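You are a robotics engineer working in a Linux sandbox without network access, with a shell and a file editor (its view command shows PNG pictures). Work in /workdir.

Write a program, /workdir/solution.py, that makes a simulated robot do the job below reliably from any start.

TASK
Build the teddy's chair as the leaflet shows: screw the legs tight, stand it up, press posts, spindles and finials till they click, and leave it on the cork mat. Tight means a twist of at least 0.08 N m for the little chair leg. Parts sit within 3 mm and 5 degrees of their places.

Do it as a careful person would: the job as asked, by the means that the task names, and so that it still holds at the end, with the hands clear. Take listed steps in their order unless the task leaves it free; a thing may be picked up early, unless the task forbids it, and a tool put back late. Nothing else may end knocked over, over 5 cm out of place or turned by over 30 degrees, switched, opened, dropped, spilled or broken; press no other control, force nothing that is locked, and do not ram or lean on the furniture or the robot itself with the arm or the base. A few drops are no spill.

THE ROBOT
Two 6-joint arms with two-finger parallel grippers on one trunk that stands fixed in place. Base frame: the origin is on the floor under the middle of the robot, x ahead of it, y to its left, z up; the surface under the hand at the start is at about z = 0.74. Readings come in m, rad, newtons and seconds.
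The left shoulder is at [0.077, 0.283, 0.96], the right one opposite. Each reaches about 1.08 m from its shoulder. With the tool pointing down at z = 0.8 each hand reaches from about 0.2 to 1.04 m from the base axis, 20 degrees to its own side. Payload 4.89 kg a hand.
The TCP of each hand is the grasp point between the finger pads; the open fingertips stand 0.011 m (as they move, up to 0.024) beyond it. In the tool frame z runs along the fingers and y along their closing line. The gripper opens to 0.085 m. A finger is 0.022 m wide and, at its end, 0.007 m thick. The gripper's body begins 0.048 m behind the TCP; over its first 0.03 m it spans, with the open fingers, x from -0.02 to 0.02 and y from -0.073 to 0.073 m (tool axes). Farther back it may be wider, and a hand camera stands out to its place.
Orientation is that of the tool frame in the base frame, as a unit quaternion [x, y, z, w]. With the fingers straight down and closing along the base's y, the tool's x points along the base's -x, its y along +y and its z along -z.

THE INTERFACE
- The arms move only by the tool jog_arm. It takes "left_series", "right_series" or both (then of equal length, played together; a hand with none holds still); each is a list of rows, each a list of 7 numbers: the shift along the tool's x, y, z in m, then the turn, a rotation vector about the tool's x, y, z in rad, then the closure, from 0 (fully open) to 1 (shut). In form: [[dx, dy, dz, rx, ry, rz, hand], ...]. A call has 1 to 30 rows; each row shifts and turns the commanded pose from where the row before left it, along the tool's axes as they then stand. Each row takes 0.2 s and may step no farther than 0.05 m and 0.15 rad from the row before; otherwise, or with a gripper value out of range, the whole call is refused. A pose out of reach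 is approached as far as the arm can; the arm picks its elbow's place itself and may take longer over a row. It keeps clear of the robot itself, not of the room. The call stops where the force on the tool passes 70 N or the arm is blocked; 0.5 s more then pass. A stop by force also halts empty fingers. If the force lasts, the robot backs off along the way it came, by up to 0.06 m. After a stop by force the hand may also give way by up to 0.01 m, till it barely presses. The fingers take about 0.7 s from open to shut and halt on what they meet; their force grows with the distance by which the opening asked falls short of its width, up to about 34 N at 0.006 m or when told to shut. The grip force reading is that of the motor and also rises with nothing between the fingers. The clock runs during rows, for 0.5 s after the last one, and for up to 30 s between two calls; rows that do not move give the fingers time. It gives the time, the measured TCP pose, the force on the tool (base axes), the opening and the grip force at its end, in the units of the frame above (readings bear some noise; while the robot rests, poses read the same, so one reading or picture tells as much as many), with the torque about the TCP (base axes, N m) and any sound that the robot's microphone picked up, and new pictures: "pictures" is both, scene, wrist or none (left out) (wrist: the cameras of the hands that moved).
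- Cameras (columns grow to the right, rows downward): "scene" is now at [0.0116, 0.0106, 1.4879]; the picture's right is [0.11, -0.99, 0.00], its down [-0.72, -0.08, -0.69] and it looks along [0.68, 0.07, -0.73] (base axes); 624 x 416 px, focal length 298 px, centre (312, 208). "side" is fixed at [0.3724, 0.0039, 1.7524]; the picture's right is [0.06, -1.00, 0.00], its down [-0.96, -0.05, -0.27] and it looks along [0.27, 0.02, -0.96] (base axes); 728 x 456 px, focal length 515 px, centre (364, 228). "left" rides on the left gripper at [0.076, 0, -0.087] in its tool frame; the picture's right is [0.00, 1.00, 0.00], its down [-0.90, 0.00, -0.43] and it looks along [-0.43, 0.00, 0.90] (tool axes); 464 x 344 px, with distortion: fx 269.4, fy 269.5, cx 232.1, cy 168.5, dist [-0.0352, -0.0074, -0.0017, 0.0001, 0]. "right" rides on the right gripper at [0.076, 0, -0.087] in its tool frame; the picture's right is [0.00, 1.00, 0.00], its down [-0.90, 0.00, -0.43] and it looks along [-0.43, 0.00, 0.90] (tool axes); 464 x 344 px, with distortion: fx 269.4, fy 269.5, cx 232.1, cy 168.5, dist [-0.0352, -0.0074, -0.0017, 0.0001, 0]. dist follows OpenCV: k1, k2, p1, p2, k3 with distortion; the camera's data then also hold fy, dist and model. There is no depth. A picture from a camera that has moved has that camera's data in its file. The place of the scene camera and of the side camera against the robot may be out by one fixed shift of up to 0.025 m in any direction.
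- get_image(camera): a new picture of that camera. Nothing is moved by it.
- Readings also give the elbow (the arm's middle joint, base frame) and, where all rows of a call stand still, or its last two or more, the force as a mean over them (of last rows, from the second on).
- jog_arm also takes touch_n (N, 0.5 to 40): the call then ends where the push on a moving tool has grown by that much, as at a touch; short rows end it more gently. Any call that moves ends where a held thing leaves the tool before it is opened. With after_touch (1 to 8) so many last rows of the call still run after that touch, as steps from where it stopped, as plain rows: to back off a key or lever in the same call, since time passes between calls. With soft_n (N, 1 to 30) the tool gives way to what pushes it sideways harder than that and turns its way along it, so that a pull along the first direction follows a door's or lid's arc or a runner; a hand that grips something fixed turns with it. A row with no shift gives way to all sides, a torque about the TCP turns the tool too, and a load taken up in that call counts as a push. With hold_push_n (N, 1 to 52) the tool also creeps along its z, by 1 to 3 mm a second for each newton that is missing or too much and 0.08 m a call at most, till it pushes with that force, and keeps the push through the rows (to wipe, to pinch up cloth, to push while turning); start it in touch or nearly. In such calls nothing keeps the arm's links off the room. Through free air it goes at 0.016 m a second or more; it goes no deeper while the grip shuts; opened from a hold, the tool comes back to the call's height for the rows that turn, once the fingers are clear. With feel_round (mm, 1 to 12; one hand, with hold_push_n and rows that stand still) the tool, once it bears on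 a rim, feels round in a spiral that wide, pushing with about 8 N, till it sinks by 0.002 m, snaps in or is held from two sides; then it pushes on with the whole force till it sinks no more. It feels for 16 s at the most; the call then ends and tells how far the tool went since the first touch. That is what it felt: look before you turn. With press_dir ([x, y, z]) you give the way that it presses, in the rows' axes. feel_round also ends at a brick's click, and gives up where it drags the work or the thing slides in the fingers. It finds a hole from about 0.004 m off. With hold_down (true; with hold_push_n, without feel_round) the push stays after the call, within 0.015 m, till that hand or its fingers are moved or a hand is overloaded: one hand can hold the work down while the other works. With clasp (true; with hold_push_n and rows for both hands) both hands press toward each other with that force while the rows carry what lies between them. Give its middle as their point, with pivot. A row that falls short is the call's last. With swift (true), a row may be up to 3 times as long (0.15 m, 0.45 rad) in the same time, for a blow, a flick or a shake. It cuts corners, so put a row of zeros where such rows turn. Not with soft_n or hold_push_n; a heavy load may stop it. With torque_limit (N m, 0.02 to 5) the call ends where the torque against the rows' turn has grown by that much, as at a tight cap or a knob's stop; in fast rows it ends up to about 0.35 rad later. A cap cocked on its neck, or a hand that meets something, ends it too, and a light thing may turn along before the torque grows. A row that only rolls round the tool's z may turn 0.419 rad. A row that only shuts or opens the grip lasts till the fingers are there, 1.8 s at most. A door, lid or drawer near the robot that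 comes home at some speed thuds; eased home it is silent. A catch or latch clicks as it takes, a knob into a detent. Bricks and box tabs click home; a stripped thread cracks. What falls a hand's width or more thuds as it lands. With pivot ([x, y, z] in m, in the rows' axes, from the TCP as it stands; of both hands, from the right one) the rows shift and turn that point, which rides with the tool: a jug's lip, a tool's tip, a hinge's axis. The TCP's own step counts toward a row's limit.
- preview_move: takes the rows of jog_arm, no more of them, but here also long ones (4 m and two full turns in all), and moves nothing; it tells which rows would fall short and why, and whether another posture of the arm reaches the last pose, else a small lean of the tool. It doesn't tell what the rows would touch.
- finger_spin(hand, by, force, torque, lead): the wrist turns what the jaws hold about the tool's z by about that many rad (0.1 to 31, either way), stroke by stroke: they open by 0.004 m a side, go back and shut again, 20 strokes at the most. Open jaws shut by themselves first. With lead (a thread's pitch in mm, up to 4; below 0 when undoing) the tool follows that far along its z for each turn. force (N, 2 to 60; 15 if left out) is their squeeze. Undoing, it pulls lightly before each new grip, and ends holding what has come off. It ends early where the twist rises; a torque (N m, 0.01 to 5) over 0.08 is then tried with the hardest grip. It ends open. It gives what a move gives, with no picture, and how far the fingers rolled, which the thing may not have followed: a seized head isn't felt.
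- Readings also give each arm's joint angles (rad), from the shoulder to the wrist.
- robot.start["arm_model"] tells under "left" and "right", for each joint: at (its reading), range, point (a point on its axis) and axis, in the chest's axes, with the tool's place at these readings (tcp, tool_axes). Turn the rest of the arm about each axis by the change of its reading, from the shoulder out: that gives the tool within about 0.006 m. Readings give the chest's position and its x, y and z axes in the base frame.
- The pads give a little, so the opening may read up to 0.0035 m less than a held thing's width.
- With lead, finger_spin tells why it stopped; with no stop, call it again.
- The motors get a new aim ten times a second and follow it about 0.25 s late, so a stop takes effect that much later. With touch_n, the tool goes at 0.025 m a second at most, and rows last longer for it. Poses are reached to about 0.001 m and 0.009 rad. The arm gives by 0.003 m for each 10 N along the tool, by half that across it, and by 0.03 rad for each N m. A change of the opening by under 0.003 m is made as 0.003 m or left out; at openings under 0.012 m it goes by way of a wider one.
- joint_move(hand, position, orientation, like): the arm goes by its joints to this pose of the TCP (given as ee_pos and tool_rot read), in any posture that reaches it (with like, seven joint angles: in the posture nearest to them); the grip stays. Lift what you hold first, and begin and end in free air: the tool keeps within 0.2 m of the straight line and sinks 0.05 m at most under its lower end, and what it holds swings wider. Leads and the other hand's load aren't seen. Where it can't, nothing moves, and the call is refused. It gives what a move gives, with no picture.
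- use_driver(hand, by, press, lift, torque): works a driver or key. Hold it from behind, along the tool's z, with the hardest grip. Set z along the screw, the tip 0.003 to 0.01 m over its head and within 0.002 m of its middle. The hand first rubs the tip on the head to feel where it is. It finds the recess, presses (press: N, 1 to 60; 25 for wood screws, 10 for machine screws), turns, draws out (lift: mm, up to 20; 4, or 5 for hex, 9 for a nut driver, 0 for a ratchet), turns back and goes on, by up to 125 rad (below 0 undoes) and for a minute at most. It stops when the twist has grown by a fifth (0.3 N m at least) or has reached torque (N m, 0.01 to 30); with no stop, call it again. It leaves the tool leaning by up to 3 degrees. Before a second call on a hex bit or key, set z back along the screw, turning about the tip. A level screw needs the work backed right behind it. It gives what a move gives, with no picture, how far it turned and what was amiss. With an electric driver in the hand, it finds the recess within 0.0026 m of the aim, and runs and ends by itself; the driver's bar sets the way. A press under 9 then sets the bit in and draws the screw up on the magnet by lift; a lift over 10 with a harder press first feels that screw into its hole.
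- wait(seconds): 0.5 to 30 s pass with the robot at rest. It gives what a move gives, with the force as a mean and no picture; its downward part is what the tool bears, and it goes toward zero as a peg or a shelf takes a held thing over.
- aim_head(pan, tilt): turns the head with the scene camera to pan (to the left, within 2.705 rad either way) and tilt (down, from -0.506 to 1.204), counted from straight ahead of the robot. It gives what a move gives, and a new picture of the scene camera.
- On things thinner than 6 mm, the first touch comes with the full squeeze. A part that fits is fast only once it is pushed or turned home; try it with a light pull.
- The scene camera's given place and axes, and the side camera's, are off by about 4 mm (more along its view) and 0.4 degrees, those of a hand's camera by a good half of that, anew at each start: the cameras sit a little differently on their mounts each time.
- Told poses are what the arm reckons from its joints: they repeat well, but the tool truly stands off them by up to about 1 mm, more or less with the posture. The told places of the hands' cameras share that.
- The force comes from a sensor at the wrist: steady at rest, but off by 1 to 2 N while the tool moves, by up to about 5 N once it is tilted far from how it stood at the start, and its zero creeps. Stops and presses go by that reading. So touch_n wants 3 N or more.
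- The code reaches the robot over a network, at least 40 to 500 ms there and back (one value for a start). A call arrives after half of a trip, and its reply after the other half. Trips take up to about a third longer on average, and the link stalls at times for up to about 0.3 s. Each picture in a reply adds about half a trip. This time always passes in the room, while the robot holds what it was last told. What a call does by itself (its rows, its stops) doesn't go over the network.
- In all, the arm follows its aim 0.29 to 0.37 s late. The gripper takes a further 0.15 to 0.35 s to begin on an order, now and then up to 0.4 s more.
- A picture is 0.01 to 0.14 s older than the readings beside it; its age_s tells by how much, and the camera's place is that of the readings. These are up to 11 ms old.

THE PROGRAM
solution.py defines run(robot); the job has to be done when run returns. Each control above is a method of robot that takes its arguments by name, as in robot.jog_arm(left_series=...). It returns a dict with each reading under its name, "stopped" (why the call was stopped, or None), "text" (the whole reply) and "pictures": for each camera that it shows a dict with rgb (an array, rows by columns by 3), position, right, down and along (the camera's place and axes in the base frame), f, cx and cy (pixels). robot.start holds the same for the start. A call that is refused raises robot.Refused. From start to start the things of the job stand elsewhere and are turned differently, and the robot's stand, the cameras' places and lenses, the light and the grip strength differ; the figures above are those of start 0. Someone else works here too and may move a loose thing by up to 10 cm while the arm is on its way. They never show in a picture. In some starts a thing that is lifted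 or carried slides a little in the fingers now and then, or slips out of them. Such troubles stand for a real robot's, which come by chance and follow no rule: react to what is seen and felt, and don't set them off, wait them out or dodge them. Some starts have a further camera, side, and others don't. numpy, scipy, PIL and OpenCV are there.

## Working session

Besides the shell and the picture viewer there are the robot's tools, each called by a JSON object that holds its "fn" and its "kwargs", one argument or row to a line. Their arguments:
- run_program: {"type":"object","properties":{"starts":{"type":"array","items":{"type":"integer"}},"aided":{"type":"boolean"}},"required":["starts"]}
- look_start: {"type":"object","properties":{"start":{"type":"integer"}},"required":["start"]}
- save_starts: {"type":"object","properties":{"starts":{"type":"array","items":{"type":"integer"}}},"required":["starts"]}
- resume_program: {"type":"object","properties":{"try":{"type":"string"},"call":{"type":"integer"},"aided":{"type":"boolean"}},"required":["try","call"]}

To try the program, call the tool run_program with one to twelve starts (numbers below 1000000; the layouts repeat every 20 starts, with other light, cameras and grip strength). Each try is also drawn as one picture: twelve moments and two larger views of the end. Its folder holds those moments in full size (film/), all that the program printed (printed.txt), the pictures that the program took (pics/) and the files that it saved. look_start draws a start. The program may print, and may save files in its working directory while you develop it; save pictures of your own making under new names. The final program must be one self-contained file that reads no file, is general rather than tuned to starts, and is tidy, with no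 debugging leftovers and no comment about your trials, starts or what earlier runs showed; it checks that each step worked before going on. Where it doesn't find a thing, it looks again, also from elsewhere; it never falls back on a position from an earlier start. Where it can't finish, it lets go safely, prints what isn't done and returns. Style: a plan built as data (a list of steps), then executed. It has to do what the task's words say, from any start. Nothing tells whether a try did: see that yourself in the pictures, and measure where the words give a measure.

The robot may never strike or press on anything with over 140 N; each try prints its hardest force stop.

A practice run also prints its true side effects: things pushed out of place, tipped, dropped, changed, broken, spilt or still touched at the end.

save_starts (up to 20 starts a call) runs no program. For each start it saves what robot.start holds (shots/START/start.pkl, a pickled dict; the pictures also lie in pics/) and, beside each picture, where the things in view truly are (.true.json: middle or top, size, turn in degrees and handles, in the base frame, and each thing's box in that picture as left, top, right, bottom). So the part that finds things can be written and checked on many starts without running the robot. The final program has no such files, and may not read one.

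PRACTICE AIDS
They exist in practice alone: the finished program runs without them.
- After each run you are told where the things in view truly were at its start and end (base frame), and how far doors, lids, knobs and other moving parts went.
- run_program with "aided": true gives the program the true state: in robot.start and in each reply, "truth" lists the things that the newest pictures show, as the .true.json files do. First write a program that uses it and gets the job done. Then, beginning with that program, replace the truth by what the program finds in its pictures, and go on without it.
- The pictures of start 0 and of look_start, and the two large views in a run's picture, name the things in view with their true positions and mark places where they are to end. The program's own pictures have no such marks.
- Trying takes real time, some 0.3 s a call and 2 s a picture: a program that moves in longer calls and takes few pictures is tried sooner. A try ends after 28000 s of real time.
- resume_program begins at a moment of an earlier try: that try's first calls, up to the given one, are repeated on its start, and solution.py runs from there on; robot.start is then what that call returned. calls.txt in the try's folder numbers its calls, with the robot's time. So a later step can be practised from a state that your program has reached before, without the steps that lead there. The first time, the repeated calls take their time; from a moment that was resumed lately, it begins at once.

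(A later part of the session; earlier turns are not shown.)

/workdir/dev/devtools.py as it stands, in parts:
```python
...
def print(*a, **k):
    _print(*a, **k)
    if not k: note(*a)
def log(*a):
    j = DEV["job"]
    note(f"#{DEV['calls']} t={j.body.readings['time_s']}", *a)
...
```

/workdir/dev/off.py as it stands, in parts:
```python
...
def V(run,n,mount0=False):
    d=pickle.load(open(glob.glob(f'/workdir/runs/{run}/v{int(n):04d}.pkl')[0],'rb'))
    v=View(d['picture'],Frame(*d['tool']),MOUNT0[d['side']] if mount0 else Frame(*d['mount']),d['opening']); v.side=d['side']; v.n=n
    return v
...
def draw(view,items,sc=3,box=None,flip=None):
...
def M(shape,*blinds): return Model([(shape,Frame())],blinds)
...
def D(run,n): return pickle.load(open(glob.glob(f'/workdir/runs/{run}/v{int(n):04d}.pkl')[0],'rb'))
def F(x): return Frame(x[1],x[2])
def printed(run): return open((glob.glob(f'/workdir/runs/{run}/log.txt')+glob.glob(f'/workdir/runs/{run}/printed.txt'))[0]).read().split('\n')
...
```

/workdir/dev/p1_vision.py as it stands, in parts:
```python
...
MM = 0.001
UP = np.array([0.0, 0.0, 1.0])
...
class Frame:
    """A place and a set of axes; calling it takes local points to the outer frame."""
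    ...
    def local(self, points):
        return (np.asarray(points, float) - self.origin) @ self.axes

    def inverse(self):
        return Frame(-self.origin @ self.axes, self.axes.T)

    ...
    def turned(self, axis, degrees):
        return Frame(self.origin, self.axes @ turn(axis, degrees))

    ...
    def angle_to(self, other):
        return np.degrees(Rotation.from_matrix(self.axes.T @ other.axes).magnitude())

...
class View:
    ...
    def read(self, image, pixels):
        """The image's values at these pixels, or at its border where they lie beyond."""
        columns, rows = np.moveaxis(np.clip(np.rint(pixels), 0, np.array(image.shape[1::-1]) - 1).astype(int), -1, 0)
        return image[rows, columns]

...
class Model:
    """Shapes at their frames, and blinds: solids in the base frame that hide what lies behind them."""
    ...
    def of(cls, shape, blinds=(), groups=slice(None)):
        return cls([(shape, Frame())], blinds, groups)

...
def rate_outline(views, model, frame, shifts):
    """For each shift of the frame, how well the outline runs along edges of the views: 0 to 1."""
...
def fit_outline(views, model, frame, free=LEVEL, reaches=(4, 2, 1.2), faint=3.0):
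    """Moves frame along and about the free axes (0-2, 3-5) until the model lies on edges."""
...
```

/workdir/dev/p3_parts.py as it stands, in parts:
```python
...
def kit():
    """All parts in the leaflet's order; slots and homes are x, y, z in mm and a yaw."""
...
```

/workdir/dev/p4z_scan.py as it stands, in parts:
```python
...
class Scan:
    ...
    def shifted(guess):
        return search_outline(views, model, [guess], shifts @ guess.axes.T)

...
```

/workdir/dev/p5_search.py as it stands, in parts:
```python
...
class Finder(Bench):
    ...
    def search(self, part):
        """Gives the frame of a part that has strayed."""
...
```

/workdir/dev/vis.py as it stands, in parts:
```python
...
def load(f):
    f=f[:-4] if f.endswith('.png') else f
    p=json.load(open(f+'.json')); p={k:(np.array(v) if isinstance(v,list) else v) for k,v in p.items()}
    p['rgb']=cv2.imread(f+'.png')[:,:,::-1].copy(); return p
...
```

```bash
cd /workdir && head -c 1500 runs/022_start0/calls.txt; echo; ls runs/022_start0/film | head -3; cat runs/022_start0/printed.txt | head -30
```

```text
1 2.5 s jog_arm
2 4.5 s jog_arm
3 5.7 s aim_head
4 9.9 s jog_arm
5 10.8 s jog_arm
6 17.9 s jog_arm
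7 18.7 s jog_arm
8 20.9 s jog_arm
9 21.8 s jog_arm
10 25.6 s jog_arm
11 26.5 s jog_arm
12 30.4 s jog_arm
13 31.2 s jog_arm
14 33.4 s jog_arm
15 34.3 s jog_arm
16 37.5 s get_image
17 40.9 s jog_arm
18 41.8 s jog_arm
19 45.4 s jog_arm
20 48.3 s jog_arm
21 49.2 s jog_arm
22 56.6 s jog_arm
23 57.5 s jog_arm
24 59.7 s jog_arm
25 60.6 s jog_arm
26 64.4 s jog_arm
27 65.3 s jog_arm
28 69.1 s jog_arm
29 70.0 s jog_arm
30 72.2 s jog_arm
31 73.1 s jog_arm
32 76.3 s get_image
33 78.6 s jog_arm
34 79.5 s jog_arm
35 81.1 s jog_arm
36 82.0 s jog_arm
37 83.0 s jog_arm
38 87.5 s jog_arm
39 89.0 s jog_arm
40 90.6 s jog_arm
41 94.4 s jog_arm
42 95.3 s jog_arm
43 96.3 s jog_arm
44 97.8 s jog_arm
45 100.4 s jog_arm
46 102.6 s jog_arm
47 104.3 s jog_arm
48 107.8 s jog_arm
49 108.7 s jog_arm
50 110.0 s jog_arm
51 113.9 s jog_arm
52 115.6 s jog_arm
53 119.1 s jog_arm
54 120.0 s jog_arm
55 120.8 s jog_arm
56 121.7 s jog_arm
57 122.6 s jog_arm
58 123.9 s jog_arm
59 127.8 s jog_arm
60 129.5 s jog_arm
61 133.0 s jog_arm
62 133.9 s jog_arm
63 135.4 s jog_arm
64 139.3 s jog_arm
65 140.8 s jog_arm
66 144.3 s jog_arm
67 145.2 s jog_arm
68 146.1 s jog_arm
69 147.0 s jog_arm
70 148.2 s jog_arm
71 152.2 s jog_arm
72 154.1 s jog_arm
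73 157.7 s jog_arm
74 158.5 s jog_arm
75 159.8 s jog_arm
76 160.8 s jog_arm
77 162.1 s jog_arm
78 163.6 s jog_arm
79 168.3 s jog_arm
80 169.2 s jog_arm
81 170.1 s jog_arm
82 174.6 s jo
00_0s.png
01_82s.png
02_208s.png
screw in part 2 (leg): DEV drop
screw in part 2 (leg): something is in the way of a leg
screw in part 2 (leg): something is in the way of a leg
screw in part 2 (leg): something is in the way of a leg
stand the chair up: the seat has moved
press in part 8 (short post): the right hand lost what it held
put on part 9 (armrest): DEV drop
put on part 10 (armrest): DEV drop
press in part 11 (spindle): a spindle did not go in
press in part 11 (spindle): the seat is not to be seen
press in part 11 (spindle): the seat is not to be seen
press in part 11 (spindle): the seat is not to be seen
press in part 11 (spindle): the seat is not to be seen
press in part 11 (spindle): the seat is not to be seen
press in part 11 (spindle): the seat is not to be seen
Not done: press in part 11 (spindle); press in part 12 (spindle); press in part 13 (spindle); put on part 14 (top rail); press in part 15 (finial); press in part 16 (finial); look the chair over
```

```bash
cd /workdir && cat > tmp/moved.py <<'E'
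import glob,re,numpy as np
for f in sorted(glob.glob('runs/01[89]_*/log.txt')+glob.glob('runs/018_*/printed.txt')+glob.glob('runs/02*/log.txt')):
    out=[]; step=''
    for l in open(f):
        if ' STEP ' in l: step=l.split('STEP')[1].strip()
        m=re.match(r'#(\d+) t=\S+ (seat|tray) ([\d.]+) .*\[([^\]]*)\]\s*$',l)
        if m:
            v=np.array([float(x) for x in m.group(4).split()])
            if float(m.group(3))<0.55 or np.abs(v).max()>7: out.append((m.group(1),m.group(2),m.group(3),v.round().tolist(),step[:24]))
        if ' find seat ' in l and step[:2] not in('1 ','3 ','10','23'):
            v=re.findall(r'\[([^\]]*)\] mm, yaw ([-\d.]+)',l)
            if len(v)==2:
                d=np.array(v[0][0].split(),float)-np.array(v[1][0].split(),float); out.append(('FIND',d.round().tolist(),round(float(v[0][1])-float(v[1][1])),step[:20]))
    print(f.split('/')[1],out[:6])
E
python3 tmp/moved.py | cut -c1-420
```

```text
018_start1 []
018_start2 []
018_start3 []
018_start4 []
019_start10 []
019_start11 []
019_start12 []
019_start13 [('211', 'seat', '0.42', [5.0, -5.0, 0.0], '10 stand the chair up')]
019_start14 []
019_start15 [('140', 'seat', '0.26', [-2.0, 2.0, 0.0], '8 screw in part 3 (leg)'), ('FIND', [13.0, 18.0, -1.0], -20, '8 screw in part 3 (l'), ('194', 'seat', '0.8', [-7.0, 6.0, 0.0], '9 screw in part 4 (leg)'), ('245', 'seat', '0.43', [-5.0, 6.0, 0.0], '10 stand the chair up')]
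019_start16 []
019_start5 []
019_start6 []
019_start7 []
019_start8 []
019_start9 []
020_start10 []
021_start10 []
022_start0 [('322', 'seat', '0.34', [-10.0, 2.0, 0.0], '10 stand the chair up'), ('748', 'seat', '0.28', [6.0, 3.0, 0.0], '17 press in part 11 (spi'), ('FIND', [-46.0, 60.0, 3.0], -340, '17 press in part 11 '), ('FIND', [-83.0, 78.0, -1.0], -179, '17 press in part 11 '), ('FIND', [134.0, -129.0, -1.0], -218, '17 press in part 11 '), ('759', 'seat', '0.12', [-9.0, -1.0, 0.0], '17 press in part 11 (spi')]
022_start1 []
022_start11 []
022_start14 [('250', 'seat', '0.41', [11.0, 4.0, 0.0], '8 screw in part 3 (leg)'), ('FIND', [11.0, 11.0, -1.0], -13, '8 screw in part 3 (l'), ('294', 'seat', '0.44', [-1.0, 1.0, 0.0], '9 screw in part 4 (leg)'), ('FIND', [13.0, -16.0, -1.0], -18, '9 screw in part 4 (l'), ('582', 'seat', '0.27', [-9.0, -1.0, 0.0], '18 press in part 12 (spi'), ('FIND', [-12.0, -19.0, 2.0], 10, '18 press in part 12 ')]
022_start15 []
022_start16 []
022_start17 [('86', 'seat', '0.49', [5.0, 6.0, 0.0], '7 screw in part 2 (leg)'), ('FIND', [6.0, 12.0, -1.0], 12, '7 screw in part 2 (l')]
022_start18 [('337', 'seat', '0.38', [1.0, -9.0, 0.0], '12 press in part 6 (back'), ('FIND', [-16.0, -60.0, -2.0], 21, '12 press in part 6 ('), ('FIND', [-26.0, -22.0, -9.0], -181, '12 press in part 6 ('), ('FIND', [-12.0, -54.0, -4.0], 2, '12 press in part 6 ('), ('349', 'seat', '0.17', [3.0, 1.0, 0.0], '12 press in part 6 (back'), ('FIND', [4.0, 126.0, 4.0], -12, '12 press in part 6 (')]
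022_start6 [('348', 'seat', '0.4', [-5.0, -4.0, 0.0], '7 screw in part 2 (leg)'), ('FIND', [-11.0, -4.0, -1.0], -12, '7 screw in part 2 (l')]
022_start7 []
022_start8 [('314', 'seat', '0.32', [7.0, -6.0, 0.0], '12 press in part 6 (back'), ('FIND', [-55.0, 124.0, -7.0], 21, '12 press in part 6 ('), ('FIND', [-10.0, 2.0, 0.0], -319, '12 press in part 6 ('), ('FIND', [48.0, 38.0, -2.0], -17, '12 press in part 6 ('), ('329', 'seat', '0.26', [-10.0, 2.0, 0.0], '12 press in part 6 (back'), ('FIND', [-63.0, -108.0, 5.0], -187, '12 press in part 6 (')]
022_start9 []
```

```bash
cd /workdir && cat > tmp/moved2.py <<'E'
import glob,re,numpy as np
for f in sorted(glob.glob('runs/01[89]_*/log.txt')+glob.glob('runs/01[1-8]_*/printed.txt')+glob.glob('runs/02*/log.txt')):
    out=[]; step=''; sv=None
    for l in open(f):
        if ' STEP ' in l: step=l.split('STEP')[1].strip()
        v=re.findall(r'\[([^\]]*)\] mm, yaw ([-\d.]+)',l)
        P=lambda k:np.array(v[k][0].split(),float)[:2]
        if ' survey ' in l and len(v)==3: sv={'left':P(1),'right':P(2),'mat':P(0)}
        if ' find seat ' in l and step[:2] in('1 ','3 ') and len(v)==2: out.append(('seat',(P(0)-P(1)).round().tolist()))
        m=re.search(r' tray (left|right) ',l)
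        if m and sv: out.append((m.group(1),(P(0)-sv[m.group(1)]).round().tolist()))
        if ' mat Fit' in l and sv: out.append(('mat',(P(0)-sv['mat']).round().tolist()))
    if out: print(f.split('/')[1],out[:7])
E
python3 tmp/moved2.py | cut -c1-300
```

```text
018_start1 [('seat', [20.0, -14.0]), ('mat', [18.0, -11.0]), ('right', [7.0, -15.0]), ('seat', [-1.0, 3.0]), ('mat', [18.0, -10.0]), ('left', [14.0, -7.0])]
018_start2 [('seat', [12.0, -9.0]), ('mat', [12.0, -9.0]), ('right', [2.0, -6.0]), ('seat', [-1.0, 1.0]), ('mat', [12.0, -10.0]), ('left', [4.0, -3.0])]
018_start3 [('seat', [33.0, -0.0]), ('mat', [35.0, -2.0]), ('right', [25.0, -9.0]), ('seat', [-2.0, 1.0]), ('mat', [35.0, -2.0]), ('left', [28.0, 7.0])]
018_start4 [('seat', [1.0, -5.0]), ('seat', [3.0, -5.0]), ('seat', [2.0, -1.0]), ('mat', [4.0, -2.0]), ('right', [-4.0, -5.0]), ('seat', [1.0, -2.0]), ('mat', [5.0, -2.0])]
019_start10 [('seat', [21.0, -8.0]), ('mat', [19.0, -8.0]), ('right', [5.0, -10.0]), ('seat', [3.0, -0.0]), ('mat', [19.0, -7.0]), ('left', [11.0, -10.0])]
019_start11 [('seat', [11.0, -8.0]), ('mat', [11.0, -7.0]), ('right', [1.0, -10.0]), ('seat', [-2.0, -3.0]), ('mat', [12.0, -7.0]), ('left', [3.0, -6.0])]
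019_start12 [('seat', [6.0, -2.0]), ('mat', [4.0, -1.0]), ('right', [-2.0, -1.0]), ('seat', [1.0, -3.0]), ('mat', [4.0, -1.0]), ('left', [-0.0, -0.0])]
019_start13 [('seat', [28.0, -3.0]), ('mat', [28.0, -1.0]), ('right', [20.0, 0.0]), ('seat', [-3.0, -0.0]), ('mat', [27.0, 0.0]), ('left', [21.0, -1.0])]
019_start14 [('seat', [9.0, 1.0]), ('mat', [10.0, 2.0]), ('right', [5.0, 1.0]), ('seat', [-2.0, -2.0]), ('mat', [10.0, 2.0]), ('left', [3.0, 0.0])]
019_start15 [('seat', [7.0, 2.0]), ('mat', [12.0, 3.0]), ('right', [1.0, -3.0]), ('seat', [-2.0, 2.0]), ('mat', [12.0, 2.0]), ('left', [4.0, 6.0])]
019_start16 [('seat', [6.0, 3.0]), ('mat', [10.0, 2.0]), ('right', [5.0, 3.0]), ('seat', [0.0, 0.0]), ('mat', [12.0, 3.0]), ('left', [6.0, 3.0])]
019_start5 [('seat', [14.0, -8.0]), ('mat', [14.0, -6.0]), ('right', [-0.0, -13.0]), ('seat', [-3.0, 3.0]), ('mat', [14.0, -6.0]), ('left', [4.0, 0.0])]
019_start6 [('seat', [13.0, -9.0]), ('mat', [12.0, -8.0]), ('right', [6.0, -11.0]), ('seat', [1.0, 2.0]), ('mat', [13.0, -8.0]), ('left', [10.0, -6.0])]
019_start7 [('seat', [-2.0, -6.0]), ('mat', [-0.0, -6.0]), ('right', [-7.0, -5.0]), ('seat', [0.0, -3.0]), ('mat', [-0.0, -6.0]), ('left', [-3.0, -6.0])]
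019_start8 [('seat', [26.0, -1.0]), ('mat', [28.0, -0.0]), ('right', [24.0, -1.0]), ('seat', [1.0, -2.0]), ('mat', [27.0, -1.0]), ('left', [13.0, 1.0])]
019_start9 [('seat', [6.0, 0.0]), ('mat', [7.0, 2.0]), ('right', [-1.0, 2.0]), ('seat', [-1.0, 1.0]), ('mat', [7.0, 2.0]), ('left', [3.0, 4.0])]
022_start0 [('seat', [16.0, 6.0]), ('mat', [14.0, 6.0]), ('right', [2.0, -3.0]), ('seat', [1.0, -0.0]), ('mat', [15.0, 6.0]), ('left', [0.0, 4.0])]
022_start1 [('seat', [21.0, -14.0]), ('mat', [18.0, -11.0]), ('right', [8.0, -15.0]), ('seat', [-1.0, 3.0]), ('mat', [18.0, -10.0]), ('left', [14.0, -7.0])]
022_start11 [('seat', [11.0, -8.0]), ('mat', [11.0, -7.0]), ('right', [1.0, -10.0]), ('seat', [-2.0, -3.0]), ('mat', [12.0, -7.0]), ('left', [3.0, -6.0])]
022_start14 [('seat', [10.0, 1.0]), ('mat', [10.0, 2.0]), ('right', [5.0, 1.0]), ('seat', [-1.0, -2.0]), ('mat', [10.0, 2.0]), ('left', [2.0, 0.0])]
022_start15 [('seat', [7.0, 2.0]), ('mat', [11.0, 3.0]), ('right', [2.0, -2.0]), ('seat', [-2.0, 2.0]), ('mat', [11.0, 2.0]), ('left', [4.0, 6.0]), ('left', [4.0, 6.0])]
022_start16 [('seat', [6.0, 2.0]), ('mat', [10.0, 2.0]), ('right', [1.0, 3.0]), ('seat', [0.0, 0.0]), ('mat', [11.0, 4.0]), ('left', [7.0, 3.0])]
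022_start17 [('seat', [16.0, 1.0]), ('mat', [16.0, 2.0]), ('right', [9.0, -6.0]), ('seat', [0.0, -1.0]), ('mat', [16.0, 3.0]), ('left', [5.0, 2.0])]
022_start18 [('seat', [22.0, -7.0]), ('mat', [22.0, -6.0]), ('right', [8.0, -9.0]), ('seat', [3.0, -1.0]), ('mat', [22.0, -6.0]), ('left', [9.0, -5.0])]
022_start6 [('seat', [13.0, -9.0]), ('mat', [13.0, -8.0]), ('right', [6.0, -11.0]), ('seat', [1.0, 2.0]), ('mat', [14.0, -8.0]), ('left', [9.0, -6.0])]
022_start7 [('seat', [-2.0, -6.0]), ('mat', [-0.0, -6.0]), ('right', [-7.0, -5.0]), ('seat', [0.0, -3.0]), ('mat', [0.0, -6.0]), ('left', [-3.0, -7.0])]
022_start8 [('seat', [26.0, -1.0]), ('mat', [28.0, -0.0]), ('right', [23.0, -1.0]), ('seat', [1.0, -2.0]), ('mat', [27.0, -1.0]), ('left', [14.0, 0.0])]
022_start9 [('seat', [6.0, 0.0]), ('mat', [8.0, 2.0]), ('right', [-1.0, 2.0]), ('seat', [-1.0, 1.0]), ('mat', [7.0, 3.0]), ('left', [2.0, 4.0])]
```

```bash
cd /workdir && python3 dev/cases.py; for d in runs/022_*; do echo $d; grep -h "INJECT\|left the tool\|heard.*thud\|TRUELOST" $d/log.txt | sed "s/'size.*'centre'/centre/" | cut -c1-170 | awk '!s[substr($0,1,60)]++' | head -12; done
```

```text
0 022_start0 1 93 12 little chair leg [0.909, -0.002, 0.751] -7.0 89
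1 022_start0 7 429 12 short arm post [0.686, -0.173, 0.768] -174.0 90
2 022_start0 8 522 12 armrest [0.584, 0.267, 0.745] 82.0 0
3 022_start0 9 638 12 armrest [0.673, 0.521, 0.745] -70.0 0
4 022_start1 2 147 12 little chair leg [0.559, 0.078, 0.751] 161.0 89
5 022_start1 3 259 12 little chair leg [0.764, 0.054, 0.751] -39.0 91
6 022_start11 0 53 12 little chair leg [0.704, 0.415, 0.818] -80.0 180
7 022_start11 2 190 12 little chair leg [0.518, -0.002, 0.76] -110.0 77
8 022_start11 4 377 12 back post [0.651, -0.029, 0.896] -146.0 90
9 022_start11 7 497 12 short arm post [0.654, -0.17, 0.755] 12.0 101
10 022_start14 0 48 12 little chair leg [0.669, 0.172, 0.768] 78.0 73
11 022_start14 1 156 12 little chair leg [0.68, 0.119, 0.754] -117.0 94
12 022_start15 0 49 12 little chair leg [0.553, 0.2, 0.765] -173.0 73
13 022_start15 1 185 12 little chair leg [0.731, 0.234, 0.784] 149.0 104
14 022_start16 0 50 12 little chair leg [0.194, -0.003, 0.011] 18.0 89
15 022_start17 6 310 12 short arm post [0.645, -0.345, 0.789] -90.0 0
16 022_start17 8 395 12 armrest [0.666, -0.037, 0.892] 39.0 0
17 022_start17 10 527 12 back spindle [0.669, -0.253, 0.757] 6.0 83
18 022_start18 5 280 12 back post [0.81, -0.465, 0.824] -88.0 0
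19 022_start6 0 49 12 little chair leg [0.64, 0.001, 0.773] 0.0 89
20 022_start6 2 400 12 little chair leg [0.374, 0.262, 0.011] 124.0 89
21 022_start7 8 357 12 armrest [0.779, 0.349, 0.774] -12.0 66
22 022_start7 12 644 12 back spindle [0.69, -0.126, 0.746] -111.0 91
23 022_start9 0 48 12 little chair leg [0.393, 0.512, 0.011] 118.0 89
runs/022_start0
#85 t=178.7 INJECT 1 0.5833166345081421 9
#86 t=182.0 TEXT heard: thud
    TRUELOST 1 {'name': 'little chair leg', 'centre': [0.909, -0.002, 0.751], 'size': [0.021, 0.021, 0.134], 'yaw': -7.0, 'tilt': 89, 'foot_top_z': [0.738, 0.764]}
#422 t=889.1 TEXT heard: thud
#422 t=889.1 TEXT stopped in row 11 (right hand): the held thing left the tool; the commanded pose is now the measured one
    TRUELOST 7 {'name': 'short arm post', 'centre': [0.686, -0.173, 0.768], 'size': [0.016, 0.016, 0.082], 'yaw': -174.0, 'tilt': 90, 'foot_top_z': [0.757, 0.78]}
#514 t=1080.7 INJECT 8 0.4922599282616712 8
#515 t=1084.6 TEXT heard: thud
    TRUELOST 8 {'name': 'armrest', 'centre': [0.584, 0.267, 0.745], 'size': [0.027, 0.13, 0.01], 'yaw': 82.0, 'tilt': 0, 'foot_top_z': [0.74, 0.75]}
#630 t=1341.0 INJECT 9 0.34600447750539154 10
#631 t=1344.3 TEXT heard: thud
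    TRUELOST 9 {'name': 'armrest', 'centre': [0.673, 0.521, 0.745], 'size': [0.027, 0.13, 0.01], 'yaw': -70.0, 'tilt': 0, 'foot_top_z': [0.74, 0.75]}
runs/022_start1
#139 t=282.2 INJECT 2 0.4026833231668017 7
#140 t=285.1 TEXT heard: thud
    TRUELOST 2 {'name': 'little chair leg', 'centre': [0.559, 0.078, 0.751], 'size': [0.021, 0.021, 0.134], 'yaw': 161.0, 'tilt': 89, 'foot_top_z': [0.735, 0.766]}
#251 t=514.7 INJECT 3 0.45307469393341093 7
#252 t=517.6 TEXT heard: thud, thud
    TRUELOST 3 {'name': 'little chair leg', 'centre': [0.764, 0.054, 0.751], 'size': [0.021, 0.021, 0.134], 'yaw': -39.0, 'tilt': 91, 'foot_top_z': [0.739, 0.763]}
runs/022_start11
#45 t=109.6 INJECT 0 0.20836416201085844 3
#46 t=112.0 TEXT heard: thud
    TRUELOST 0 {'name': 'little chair leg', 'centre': [0.704, 0.415, 0.818], 'size': [0.021, 0.021, 0.134], 'yaw': -80.0, 'tilt': 180, 'foot_top_z': [0.751, 0.885]}
#183 t=442.2 TEXT stopped in row 1 (left hand): the held thing left the tool; the commanded pose is now the measured one
    TRUELOST 2 {'name': 'little chair leg', 'centre': [0.518, -0.002, 0.76], 'size': [0.021, 0.021, 0.134], 'yaw': -110.0, 'tilt': 77, 'foot_top_z': [0.734, 0.786]}
#368 t=895.4 INJECT 4 0.5774303245630832 8
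    TRUELOST 4 {'name': 'back post', 'centre': [0.651, -0.029, 0.896], 'size': [0.016, 0.016, 0.151], 'yaw': -146.0, 'tilt': 90, 'foot_top_z': [0.884, 0.907]}
#488 t=1164.1 INJECT 7 0.48254251981773844 10
#489 t=1168.0 TEXT heard: thud
    TRUELOST 7 {'name': 'short arm post', 'centre': [0.654, -0.17, 0.755], 'size': [0.016, 0.016, 0.082], 'yaw': 12.0, 'tilt': 101, 'foot_top_z': [0.736, 0.774]}
runs/022_start14
#40 t=91.6 INJECT 0 0.3193565246540301 5
#41 t=94.1 TEXT heard: thud
    TRUELOST 0 {'name': 'little chair leg', 'centre': [0.669, 0.172, 0.768], 'size': [0.021, 0.021, 0.134], 'yaw': 78.0, 'tilt': 73, 'foot_top_z': [0.738, 0.798]}
#148 t=320.9 INJECT 1 0.3156577089721752 5
#149 t=323.6 TEXT heard: thud
    TRUELOST 1 {'name': 'little chair leg', 'centre': [0.68, 0.119, 0.754], 'size': [0.021, 0.021, 0.134], 'yaw': -117.0, 'tilt': 94, 'foot_top_z': [0.735, 0.773]}
#548 t=1131.2 INJECT 11 0.8919320514238173 22
#549 t=1137.1 TEXT heard: thud
runs/022_start15
#41 t=102.7 INJECT 0 0.34933716442100654 5
#42 t=105.5 TEXT heard: thud
    TRUELOST 0 {'name': 'little chair leg', 'centre': [0.553, 0.2, 0.765], 'size': [0.021, 0.021, 0.134], 'yaw': -173.0, 'tilt': 73, 'foot_top_z': [0.733, 0.798]}
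    TRUELOST 1 {'name': 'little chair leg', 'centre': [0.731, 0.234, 0.784], 'size': [0.021, 0.021, 0.134], 'yaw': 149.0, 'tilt': 104, 'foot_top_z': [0.755, 0.812]}
runs/022_start16
#42 t=97.1 INJECT 0 0.47689744686740476 8
#43 t=100.3 TEXT heard: thud
#44 t=101.8 TEXT heard: thud
    TRUELOST 0 {'name': 'little chair leg', 'centre': [0.194, -0.003, 0.011], 'size': [0.021, 0.021, 0.134], 'yaw': 18.0, 'tilt': 89, 'foot_top_z': [-0.005, 0.026]}
runs/022_start17
#300 t=683.7 INJECT 6 0.12898141512567535 2
    TRUELOST 6 {'name': 'short arm post', 'centre': [0.645, -0.345, 0.789], 'size': [0.016, 0.016, 0.082], 'yaw': -90.0, 'tilt': 0, 'foot_top_z': [0.748, 0.83]}
#386 t=897.3 INJECT 8 0.8068173579427284 16
    TRUELOST 8 {'name': 'armrest', 'centre': [0.666, -0.037, 0.892], 'size': [0.027, 0.13, 0.01], 'yaw': 39.0, 'tilt': 0, 'foot_top_z': [0.887, 0.897]}
#518 t=1196.5 INJECT 10 0.6222765214768305 14
#519 t=1201.0 TEXT heard: thud, thud
    TRUELOST 10 {'name': 'back spindle', 'centre': [0.669, -0.253, 0.757], 'size': [0.012, 0.012, 0.143], 'yaw': 6.0, 'tilt': 83, 'foot_top_z': [0.74, 0.773]}
runs/022_start18
#271 t=649.0 INJECT 5 0.3591857686500859 7
#272 t=652.2 TEXT heard: thud
    TRUELOST 5 {'name': 'back post', 'centre': [0.81, -0.465, 0.824], 'size': [0.016, 0.016, 0.151], 'yaw': -88.0, 'tilt': 0, 'foot_top_z': [0.748, 0.899]}
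runs/022_start6
#40 t=98.5 INJECT 0 0.6425971907693344 10
#41 t=102.2 TEXT heard: thud
    TRUELOST 0 {'name': 'little chair leg', 'centre': [0.64, 0.001, 0.773], 'size': [0.021, 0.021, 0.134], 'yaw': 0.0, 'tilt': 89, 'foot_top_z': [0.76, 0.785]}
#394 t=856.6 TEXT heard: thud
#394 t=856.6 TEXT stopped in row 12 (left hand): the held thing left the tool; the commanded pose is now the measured one
#396 t=858.6 TEXT heard: thud
    TRUELOST 2 {'name': 'little chair leg', 'centre': [0.374, 0.262, 0.011], 'size': [0.021, 0.021, 0.134], 'yaw': 124.0, 'tilt': 89, 'foot_top_z': [-0.005, 0.026]}
runs/022_start7
#348 t=770.2 INJECT 8 0.3138687105351859 5
#349 t=773.8 TEXT heard: thud
    TRUELOST 8 {'name': 'armrest', 'centre': [0.779, 0.349, 0.774], 'size': [0.027, 0.13, 0.01], 'yaw': -12.0, 'tilt': 66, 'foot_top_z': [0.759, 0.788]}
#508 t=1148.9 INJECT 9 0.43203252584390334 12
#635 t=1412.1 INJECT 12 0.43638780746525413 9
#636 t=1415.7 TEXT heard: thud
    TRUELOST 12 {'name': 'back spindle', 'centre': [0.69, -0.126, 0.746], 'size': [0.012, 0.012, 0.143], 'yaw': -111.0, 'tilt': 91, 'foot_top_z': [0.736, 0.755]}
runs/022_start8
#289 t=575.0 INJECT 5 0.9263155086469708 20
runs/022_start9
#42 t=106.3 TEXT stopped in row 5 (left hand): the held thing left the tool; the commanded pose is now the measured one
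#44 t=108.5 TEXT heard: thud, thud
    TRUELOST 0 {'name': 'little chair leg', 'centre': [0.393, 0.512, 0.011], 'size': [0.021, 0.021, 0.134], 'yaw': 118.0, 'tilt': 89, 'foot_top_z': [-0.004, 0.026]}
```

```bash
cd /workdir && cat > tmp/held_views.py <<'E'
# collect hover views with a round load and the true offset
exec(open('/workdir/dev/off.py').read())
import re
P=kit(); out=[]
for rn in sorted(glob.glob('/workdir/runs/022_*')):
    rn=rn.split('/')[-1]
    for f in sorted(glob.glob(f'/workdir/runs/{rn}/v*.pkl')):
        d=pickle.load(open(f,'rb')); s=d['state'][d['side']]
        if not s['load']: continue
        k=s['load'][1]; kind=P[k].kind
        if not kind.round: continue
        tool=Frame(*d['tool']); held=F(s['held']); fr=tool@held; c=fr(kind.shape.centre)
        T=[t for t in d['truth'] if t['name'].split()[-1]==kind.name.split()[-1] and np.linalg.norm(np.array(t.get('centre',t.get('top')))-c)<0.05]
        if not T: continue
        t=min(T,key=lambda t:np.linalg.norm(np.array(t['centre'])-c))
        out.append((rn,int(f[-8:-4]),k,fr.local(np.array(t['centre']))-kind.shape.centre,t['tilt']))
pickle.dump(out,open('/workdir/tmp/held.pkl','wb'))
for o in out: print(o[0],o[1],P[o[2]].kind.name,(o[3]/MM).round(1),o[4])
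E
python3 tmp/held_views.py | awk '{print}' | head -90
```

```text
022_start0 42 leg [-0.4 -0.2  0.4] 180
022_start0 187 leg [0.4 0.4 0.4] 180
022_start0 228 leg [ 0.2 -0.   0.6] 179
022_start0 279 leg [-0.3  0.1 -2.7] 180
022_start0 365 back post [-0.1  0.3 -0.3] 0
022_start0 386 back post [-0.6 -0.2  0.5] 0
022_start0 405 short post [ 0.1  0.5 -1.6] 1
022_start0 493 short post [ 0.3  0.4 -1.2] 0
022_start0 735 spindle [  0.1   0.2 -34.3] 0
022_start0 748 spindle [-1.  -0.3 -5.7] 6
022_start0 750 spindle [-1.2 -0.4 -6. ] 10
022_start0 752 spindle [-1.   0.5 -5.3] 9
022_start0 754 spindle [-0.4 -0.3 -5.8] 10
022_start0 759 spindle [-0.8 -0.5 -6. ] 9
022_start0 761 spindle [-0.6 -0.3 -5.1] 10
022_start0 763 spindle [-1.3 -0.5 -5.6] 10
022_start0 765 spindle [-0.7 -0.3 -5.4] 10
022_start0 771 spindle [-0.6  0.  -6. ] 10
022_start0 773 spindle [-1.3 -0.1 -5.2] 10
022_start0 775 spindle [-1.1 -0.3 -5.9] 10
022_start0 777 spindle [-1.   0.2 -5.4] 10
022_start0 782 spindle [-1.   0.5 -5.6] 10
022_start0 784 spindle [-0.8 -0.2 -5.3] 10
022_start0 786 spindle [-1.6 -0.3 -5.9] 10
022_start0 788 spindle [-1.1 -0.4 -6.3] 10
022_start0 793 spindle [-1.4 -0.3 -5.1] 10
022_start0 795 spindle [-1.  -0.6 -5.6] 10
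022_start0 797 spindle [-1.2  0.3 -5.2] 10
022_start0 799 spindle [-1.1  0.2 -6.1] 10
022_start0 804 spindle [-1.  -0.8 -5.9] 10
022_start0 806 spindle [-1.3  0.1 -5.7] 10
022_start0 808 spindle [-0.9  0.3 -6.3] 10
022_start0 810 spindle [-1.1 -0.4 -5.5] 10
022_start1 42 leg [-0.8  0.4  0.2] 179
022_start1 100 leg [0.5 0.4 0.5] 179
022_start1 201 leg [ 0.2 -0.1  1.3] 179
022_start11 94 leg [-0.1  0.2  0.2] 180
022_start11 143 leg [ 0.4  0.3 -0.8] 179
022_start11 241 leg [ 0.6 -0.3  0.2] 179
022_start11 292 leg [-0.7 -0.5  0.5] 179
022_start11 434 back post [-0.6 -0.   0.5] 0
022_start11 454 back post [-1.   0.4 -0.9] 0
022_start11 472 short post [-0.4  0.1  0.6] 0
022_start14 98 leg [-1.  -0.4  0.9] 180
022_start14 212 leg [ 0.1 -0.7  0.2] 180
022_start14 250 leg [-0.5  0.1  0.2] 179
022_start14 252 leg [-0.7 -0.7 -0.4] 179
022_start14 254 leg [-0.5 -0.7 -0.5] 179
022_start14 294 leg [-1.  -0.6 -0.3] 179
022_start14 296 leg [-1.2 -0.1 -0.1] 180
022_start14 298 leg [-1.1  0.1  0.2] 180
022_start14 373 back post [-0.4  0.1 -0.2] 0
022_start14 395 back post [ 0.2 -0.5 -0.2] 0
022_start14 415 short post [-0.7  0.3 -0.2] 0
022_start14 433 short post [-0.7 -0.1  0.2] 0
022_start14 531 spindle [-0.4  0.1  1.1] 0
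022_start14 556 spindle [ -2.5   0.3 -29.4] 2
022_start14 582 spindle [-3.3 -0.5 -8.2] 2
022_start14 584 spindle [-3.3  0.1 -8.4] 1
022_start14 586 spindle [-3.6 -0.2 -7.4] 1
022_start14 588 spindle [-3.5 -0.7 -7.9] 1
022_start14 594 spindle [-3.9 -0.3 -7.4] 1
022_start14 596 spindle [-2.8 -0.6 -7.3] 1
022_start14 598 spindle [-2.9 -0.2 -7.3] 1
022_start14 600 spindle [-3.2 -1.  -7.4] 2
022_start14 606 spindle [-3.4 -0.9 -8. ] 1
022_start14 608 spindle [-3.6 -0.6 -8. ] 1
022_start14 610 spindle [-3.6 -0.5 -7.7] 1
022_start14 612 spindle [-3.6 -0.6 -7.4] 1
022_start14 618 spindle [-2.9 -0.6 -7.6] 1
022_start14 620 spindle [-2.7 -0.2 -8.2] 1
022_start14 622 spindle [-3.9 -0.5 -8.4] 1
022_start14 624 spindle [-3.6  0.3 -7.7] 1
022_start14 630 spindle [-2.9 -0.8 -7.6] 1
022_start14 632 spindle [-2.8 -0.2 -8.3] 2
022_start14 634 spindle [-3.  -0.1 -7.5] 1
022_start14 636 spindle [-3.3  0.1 -8.5] 2
022_start15 140 leg [-0.4  0.8  1.4] 179
022_start17 47 leg [-0.1  0.   0.4] 180
022_start17 86 leg [-1.   0.1  0.7] 179
022_start17 88 leg [-1.1 -0.6  0.3] 179
022_start17 90 leg [-0.9 -0.1 -0.2] 179
022_start17 140 leg [-1.2 -0.1  0.4] 179
022_start17 182 leg [-0.1 -0.   0.1] 179
022_start17 265 back post [-0.5 -0.8 -0.8] 1
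022_start17 283 back post [-0.2 -0.5 -0.1] 1
022_start17 352 short post [ 0.1  0.  -0.5] 1
022_start17 371 short post [-0.9 -0.6 -0.1] 0
022_start18 42 leg [0.6 0.2 0.3] 179
022_start18 97 leg [ 0.2 -0.3 -0.3] 179
```

```bash
cd /workdir && cat > tmp/ax1.py <<'E'
exec(open('/workdir/dev/off.py').read())
P=kit(); H=pickle.load(open('/workdir/tmp/held.pkl','rb'))
seen={}
def rod(view,kind,frame):
    model=Model.of(kind.shape)
    pad=view.tool@Frame(UP*10*MM)
    frames=[pad.turned("y",p)@pad.inverse()@frame for p in (0,-2,2,-4,4)]
    sl=np.arange(-60,25.1,1.0)*MM
    R=np.array([np.concatenate([rate_outline([view],model,f.shifted(f.axes[:,2]*c.mean()),np.outer(c-c.mean(),f.axes[:,2])) for c in np.array_split(sl,4)]) for f in frames])
    k,n=np.unravel_index(np.argmax(R),R.shape)
    f=frames[k].shifted(frames[k].axes[:,2]*sl[n])
    fit=fit_outline([view],model,f,(0,1,2,3,4) if 0 else (1,2,4),(2,1.5,1))
    far=np.abs(sl-sl[n])>6*MM
    return fit,sl[n]/MM,R[k,n],R[:,far].max(),k
for rn,n,k,off,tilt in H:
    key=(rn,k); seen[key]=seen.get(key,0)+1
    if seen[key]>3: continue
    d=D(rn,n); v=V(rn,n); kind=P[k].kind; fr=v.tool@F(d['state'][d['side']]['held']); t0=time.time()
    fit,s,r,r2,kk=rod(v,kind,fr)
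    e=fr.local(fit.frame(kind.shape.centre))-kind.shape.centre
    print(rn,n,kind.name,'true',(off/MM).round(1),'grid',s,kk,f'{r:.2f}/{r2:.2f}','fit',(e/MM).round(1),f'{fit.share:.2f} ang {fit.frame.angle_to(fr):.1f} {time.time()-t0:.1f}s','  <<<<' if abs(e[2]-off[2])>2.5*MM else '')
E
python3 tmp/ax1.py
```

```text
022_start0 42 leg true [-0.4 -0.2  0.4] grid -3.0 1 0.29/0.28 fit [-0.2  0.1  0.2] 0.60 ang 2.4 0.1s 
022_start0 187 leg true [0.4 0.4 0.4] grid -41.0 3 0.41/0.38 fit [  3.1   0.  -24.3] 0.42 ang 9.6 0.1s   <<<<
022_start0 228 leg true [ 0.2 -0.   0.6] grid -5.0 1 0.33/0.32 fit [-2.   0.4 -6.8] 0.69 ang 0.8 0.1s   <<<<
022_start0 279 leg true [-0.3  0.1 -2.7] grid -43.0 3 0.37/0.32 fit [  0.9  -0.3 -33.1] 0.33 ang 8.2 0.1s   <<<<
022_start0 365 back post true [-0.1  0.3 -0.3] grid -2.0 0 0.30/0.26 fit [-0.1  0.  -1.6] 0.83 ang 0.1 0.1s 
022_start0 386 back post true [-0.6 -0.2  0.5] grid -2.0 0 0.31/0.27 fit [-0.1  0.   0.6] 0.89 ang 0.1 0.1s 
022_start0 405 short post true [ 0.1  0.5 -1.6] grid -1.0 2 0.24/0.14 fit [1.4 0.1 0.1] 0.83 ang 0.6 0.1s 
022_start0 493 short post true [ 0.3  0.4 -1.2] grid -2.0 2 0.23/0.13 fit [1.2 0.1 0. ] 0.91 ang 0.3 0.1s 
022_start0 735 spindle true [  0.1   0.2 -34.3] grid -51.0 1 0.45/0.39 fit [ -2.1  -0.6 -50.1] 0.65 ang 2.3 0.1s   <<<<
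022_start0 748 spindle true [-1.  -0.3 -5.7] grid 15.0 1 0.06/0.06 fit [ 0.1 -0.3 15.8] 0.33 ang 2.0 0.1s   <<<<
022_start0 750 spindle true [-1.2 -0.4 -6. ] grid -37.0 1 0.11/0.10 fit [ -4.1  -0.9 -42.2] 0.22 ang 0.1 0.1s   <<<<
022_start1 42 leg true [-0.8  0.4  0.2] grid -1.0 0 0.34/0.29 fit [ 1.1 -0.   0.8] 0.77 ang 1.1 0.1s 
022_start1 100 leg true [0.5 0.4 0.5] grid -40.0 1 0.33/0.31 fit [ -2.9  -0.4 -38.8] 0.46 ang 1.1 0.1s   <<<<
022_start1 201 leg true [ 0.2 -0.1  1.3] grid -34.0 3 0.33/0.32 fit [ -6.7   0.6 -36.8] 0.37 ang 1.0 0.1s   <<<<
022_start11 94 leg true [-0.1  0.2  0.2] grid 0.0 0 0.44/0.40 fit [-0.6  0.4 -0.3] 0.79 ang 0.5 0.1s 
022_start11 143 leg true [ 0.4  0.3 -0.8] grid -42.0 1 0.33/0.28 fit [  1.5  -0.3 -35.6] 0.32 ang 5.1 0.1s   <<<<
022_start11 241 leg true [ 0.6 -0.3  0.2] grid -40.0 3 0.34/0.32 fit [ -1.7   0.  -39.3] 0.42 ang 6.3 0.1s   <<<<
022_start11 292 leg true [-0.7 -0.5  0.5] grid -5.0 1 0.28/0.28 fit [-4.4 -0.3 -6.9] 0.76 ang 1.6 0.1s   <<<<
022_start11 434 back post true [-0.6 -0.   0.5] grid -48.0 3 0.29/0.29 fit [  0.2   0.1 -33.6] 0.62 ang 7.5 0.1s   <<<<
022_start11 454 back post true [-1.   0.4 -0.9] grid -7.0 1 0.29/0.27 fit [-3.8  0.  -7.2] 0.86 ang 0.5 0.1s   <<<<
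022_start11 472 short post true [-0.4  0.1  0.6] grid 0.0 0 0.24/0.14 fit [ 0.  -0.   0.6] 0.88 ang 0.1 0.1s 
022_start14 98 leg true [-1.  -0.4  0.9] grid -4.0 1 0.29/0.26 fit [ 0.5 -0.1  0.5] 0.63 ang 3.0 0.1s 
022_start14 212 leg true [ 0.1 -0.7  0.2] grid -1.0 0 0.29/0.27 fit [ 1.6 -0.1  1. ] 0.73 ang 1.6 0.1s 
022_start14 250 leg true [-0.5  0.1  0.2] grid -6.0 1 0.28/0.24 fit [-0.   0.9 -5.9] 0.54 ang 2.7 0.1s   <<<<
022_start14 252 leg true [-0.7 -0.7 -0.4] grid -5.0 1 0.28/0.26 fit [-0.9  0.9 -6.8] 0.51 ang 1.9 0.1s   <<<<
022_start14 254 leg true [-0.5 -0.7 -0.5] grid -4.0 1 0.28/0.25 fit [-5.3  0.7 -9.5] 0.61 ang 2.4 0.1s   <<<<
022_start14 294 leg true [-1.  -0.6 -0.3] grid -43.0 1 0.34/0.32 fit [ -2.   -0.  -45.2] 0.48 ang 2.1 0.1s   <<<<
022_start14 296 leg true [-1.2 -0.1 -0.1] grid -42.0 1 0.29/0.28 fit [ -0.1  -0.1 -37.2] 0.35 ang 3.7 0.1s   <<<<
022_start14 298 leg true [-1.1  0.1  0.2] grid -39.0 1 0.32/0.29 fit [ -1.8   0.4 -41.2] 0.39 ang 2.2 0.1s   <<<<
022_start14 373 back post true [-0.4  0.1 -0.2] grid -8.0 1 0.27/0.26 fit [-4.2 -0.1 -9.6] 0.79 ang 0.8 0.1s   <<<<
022_start14 395 back post true [ 0.2 -0.5 -0.2] grid -1.0 0 0.27/0.27 fit [ 0.2 -0.1 -0.9] 0.92 ang 0.1 0.1s 
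022_start14 415 short post true [-0.7  0.3 -0.2] grid 1.0 1 0.22/0.13 fit [-1.3 -0.  -0.6] 0.64 ang 0.4 0.1s 
022_start14 433 short post true [-0.7 -0.1  0.2] grid 0.0 0 0.20/0.12 fit [ 1.  -0.2  1.5] 0.75 ang 1.9 0.1s 
022_start14 531 spindle true [-0.4  0.1  1.1] grid -58.0 3 0.43/0.40 fit [ -8.9   0.  -61.5] 0.48 ang 1.0 0.1s   <<<<
022_start14 556 spindle true [ -2.5   0.3 -29.4] grid -60.0 3 0.48/0.44 fit [ -3.4  -0.3 -54.5] 0.92 ang 5.8 0.1s   <<<<
022_start14 582 spindle true [-3.3 -0.5 -8.2] grid -52.0 3 0.26/0.25 fit [ -3.4  -1.  -45.9] 0.42 ang 5.6 0.1s   <<<<
022_start14 584 spindle true [-3.3  0.1 -8.4] grid -59.0 1 0.31/0.28 fit [  3.8  -1.2 -51.4] 0.51 ang 7.8 0.1s   <<<<
022_start15 140 leg true [-0.4  0.8  1.4] grid -41.0 3 0.30/0.30 fit [ -2.2  -0.4 -35.8] 0.38 ang 5.5 0.1s   <<<<
022_start17 47 leg true [-0.1  0.   0.4] grid -41.0 3 0.38/0.34 fit [ -5.9   0.4 -41.2] 0.45 ang 2.2 0.1s   <<<<
022_start17 86 leg true [-1.   0.1  0.7] grid -42.0 1 0.36/0.31 fit [  1.3   0.3 -32.3] 0.39 ang 4.9 0.1s   <<<<
022_start17 88 leg true [-1.1 -0.6  0.3] grid -43.0 3 0.42/0.40 fit [ -4.   -0.3 -43.9] 0.31 ang 4.2 0.1s   <<<<
022_start17 90 leg true [-0.9 -0.1 -0.2] grid -44.0 3 0.35/0.32 fit [ -2.2  -0.3 -40.4] 0.37 ang 5.7 0.1s   <<<<
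022_start17 140 leg true [-1.2 -0.1  0.4] grid -42.0 3 0.35/0.34 fit [  1.    0.2 -30.1] 0.40 ang 8.0 0.1s   <<<<
022_start17 182 leg true [-0.1 -0.   0.1] grid -43.0 3 0.35/0.33 fit [ -5.7   0.6 -41.4] 0.40 ang 2.5 0.1s   <<<<
022_start17 265 back post true [-0.5 -0.8 -0.8] grid -1.0 0 0.37/0.36 fit [-0.4 -0.   0.5] 0.89 ang 0.3 0.1s 
022_start17 283 back post true [-0.2 -0.5 -0.1] grid -46.0 3 0.33/0.32 fit [  1.1   0.  -33. ] 0.62 ang 8.3 0.1s   <<<<
022_start17 352 short post true [ 0.1  0.  -0.5] grid 0.0 0 0.34/0.17 fit [-0.3  0.1 -0.7] 0.77 ang 0.5 0.1s 
022_start17 371 short post true [-0.9 -0.6 -0.1] grid 0.0 0 0.19/0.09 fit [0.4 0.  0.7] 0.68 ang 0.7 0.1s 
022_start18 42 leg true [0.6 0.2 0.3] grid -7.0 1 0.28/0.24 fit [-2.6  0.7 -9.9] 0.42 ang 0.3 0.1s   <<<<
022_start18 97 leg true [ 0.2 -0.3 -0.3] grid -7.0 1 0.32/0.28 fit [-2.8  0.6 -8.8] 0.66 ang 0.0 0.1s   <<<<
022_start18 141 leg true [ 0.2 -0.5  0.4] grid -1.0 0 0.35/0.28 fit [ 1.2 -0.   0.2] 0.72 ang 1.2 0.1s 
022_start18 180 leg true [ 0.3 -0.3 -0.2] grid -6.0 1 0.32/0.28 fit [-0.4  0.2  0. ] 0.60 ang 2.2 0.1s 
022_start18 257 back post true [ 0.3 -0.1 -0.5] grid -1.0 0 0.23/0.20 fit [ 0.2  0.2 -0.3] 0.95 ang 0.2 0.1s 
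022_start18 319 back post true [  0.2  -0.3 -27.5] grid -29.0 0 0.31/0.28 fit [  1.1   0.3 -26.1] 0.74 ang 1.0 0.1s 
022_start18 337 back post true [5.9 0.7 0.4] grid -56.0 0 0.49/0.48 fit [  2.7   0.6 -44.4] 0.51 ang 2.3 0.1s   <<<<
022_start18 339 back post true [6.4 0.2 0.1] grid -52.0 2 0.42/0.42 fit [  5.5   0.4 -45.8] 0.51 ang 0.1 0.1s   <<<<
022_start6 294 leg true [-0.4  0.2  1.1] grid -5.0 1 0.27/0.25 fit [ 1.5  0.1 -2. ] 0.48 ang 4.1 0.1s   <<<<
022_start6 348 leg true [-0.1 -0.3  0.4] grid -4.0 1 0.28/0.23 fit [-3.8  0.4 -7.2] 0.59 ang 1.0 0.1s   <<<<
022_start6 350 leg true [-0.3 -0.6  0.2] grid -3.0 1 0.31/0.28 fit [ 0.1 -0.2  0.8] 0.58 ang 2.7 0.1s 
022_start6 352 leg true [ 0.3 -0.5  0.3] grid -4.0 1 0.30/0.26 fit [-4.1  0.5 -7.6] 0.67 ang 1.3 0.1s   <<<<
022_start7 42 leg true [-0.1 -0.   0.3] grid -1.0 0 0.30/0.26 fit [ 1.1 -0.1  0.7] 0.67 ang 1.1 0.1s 
022_start7 83 leg true [ 0.2 -0.2  0.6] grid -6.0 1 0.31/0.28 fit [-2.2  0.3 -7.4] 0.69 ang 0.7 0.1s   <<<<
022_start7 135 leg true [-0.8  0.3 -0.1] grid 0.0 0 0.35/0.27 fit [ 0.9 -0.2  0.8] 0.75 ang 0.9 0.1s 
022_start7 184 leg true [-0.7 -0.3  0.3] grid -1.0 0 0.29/0.24 fit [ 1.7 -0.3  4.2] 0.47 ang 1.7 0.1s   <<<<
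022_start7 262 back post true [-1.  -0.8 -0.7] grid -1.0 0 0.22/0.19 fit [ 0.4 -0.1  0.9] 0.86 ang 0.3 0.1s 
022_start7 282 back post true [-0.4  0.  -0.8] grid -5.0 1 0.25/0.23 fit [-4.3  0.2 -7.5] 0.72 ang 1.0 0.1s   <<<<
022_start7 299 short post true [-0.6 -0.7 -0.4] grid 0.0 0 0.22/0.13 fit [0.1 0.  0.6] 0.96 ang 0.2 0.1s 
022_start7 317 short post true [-0.7  0.3 -0. ] grid 0.0 0 0.20/0.10 fit [ 0. -0.  0.] 1.00 ang 0.0 0.1s 
022_start7 576 spindle true [0.2 0.9 0.2] grid -12.0 3 0.29/0.28 fit [ -5.   -1.  -16.4] 0.60 ang 1.7 0.1s   <<<<
022_start7 606 spindle true [-0.9  0.5  0.5] grid -19.0 3 0.28/0.27 fit [ -2.9  -1.  -15.5] 0.90 ang 3.7 0.1s   <<<<
022_start8 42 leg true [-1.5 -0.9  0.2] grid -40.0 3 0.30/0.28 fit [ -2.5  -0.  -35.4] 0.40 ang 5.2 0.1s   <<<<
022_start8 97 leg true [ -1.4  -0.3 -23.2] grid -55.0 3 0.40/0.37 fit [ -2.    0.1 -51.3] 0.40 ang 6.8 0.1s   <<<<
022_start8 115 leg true [-2.5 -0.1 -0.3] grid -40.0 1 0.35/0.32 fit [ -1.2   0.2 -38. ] 0.41 ang 3.0 0.1s   <<<<
022_start8 155 leg true [-0.9 -0.8  0.5] grid -6.0 1 0.31/0.25 fit [-0.4  0.  -5.5] 0.58 ang 2.4 0.1s   <<<<
022_start8 195 leg true [-1.8 -0.3  0.5] grid -42.0 3 0.30/0.28 fit [ -1.9   0.3 -36.8] 0.33 ang 5.8 0.1s   <<<<
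022_start8 269 back post true [-1.1 -0.1 -1. ] grid -3.0 1 0.26/0.22 fit [-3.6  0.2 -7.1] 0.73 ang 0.4 0.1s   <<<<
022_start8 297 back post true [ -0.1  -0.6 -33.2] grid -59.0 3 0.42/0.40 fit [ -2.5   0.1 -49.9] 0.55 ang 6.2 0.1s   <<<<
022_start8 314 back post true [ 7.9 -0.1  1.5] grid -57.0 2 0.51/0.50 fit [  7.    0.4 -50. ] 0.45 ang 1.1 0.1s   <<<<
022_start8 316 back post true [9.3 0.7 2.1] grid -56.0 4 0.48/0.44 fit [  8.4   0.1 -45.6] 0.38 ang 2.2 0.1s   <<<<
```

```bash
cd /workdir && cat > tmp/ax2.py <<'E'
exec(open('/workdir/dev/off.py').read())
P=kit(); ims=[]
for rn,n,s in (('022_start14',531,0),('022_start0',735,-34),('022_start14',556,-29),('022_start8',269,0),('022_start8',297,-33),('022_start8',42,0),('022_start8',97,-23),('022_start7',317,0)):
    d=D(rn,n); v=V(rn,n); kind=P[d['state'][d['side']]['load'][1]].kind; fr=v.tool@F(d['state'][d['side']]['held'])
    fr=fr.shifted(fr.axes[:,2]*s*MM)
    a=draw(v,[],sc=2)[:, 300:630]; b=draw(v,[(M(kind.shape),fr)],sc=2)[:,300:630]
    ims.append(np.hstack([a[180:],b[180:]]))
o=np.vstack([np.hstack(ims[:3]),np.hstack(ims[3:6]),np.hstack(ims[6:]+[0*ims[0]])]); cv2.imwrite('/workdir/tmp/o.png',o); print(o.shape)
E
python3 tmp/ax2.py
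```

```text
(1524, 1980, 3)
```

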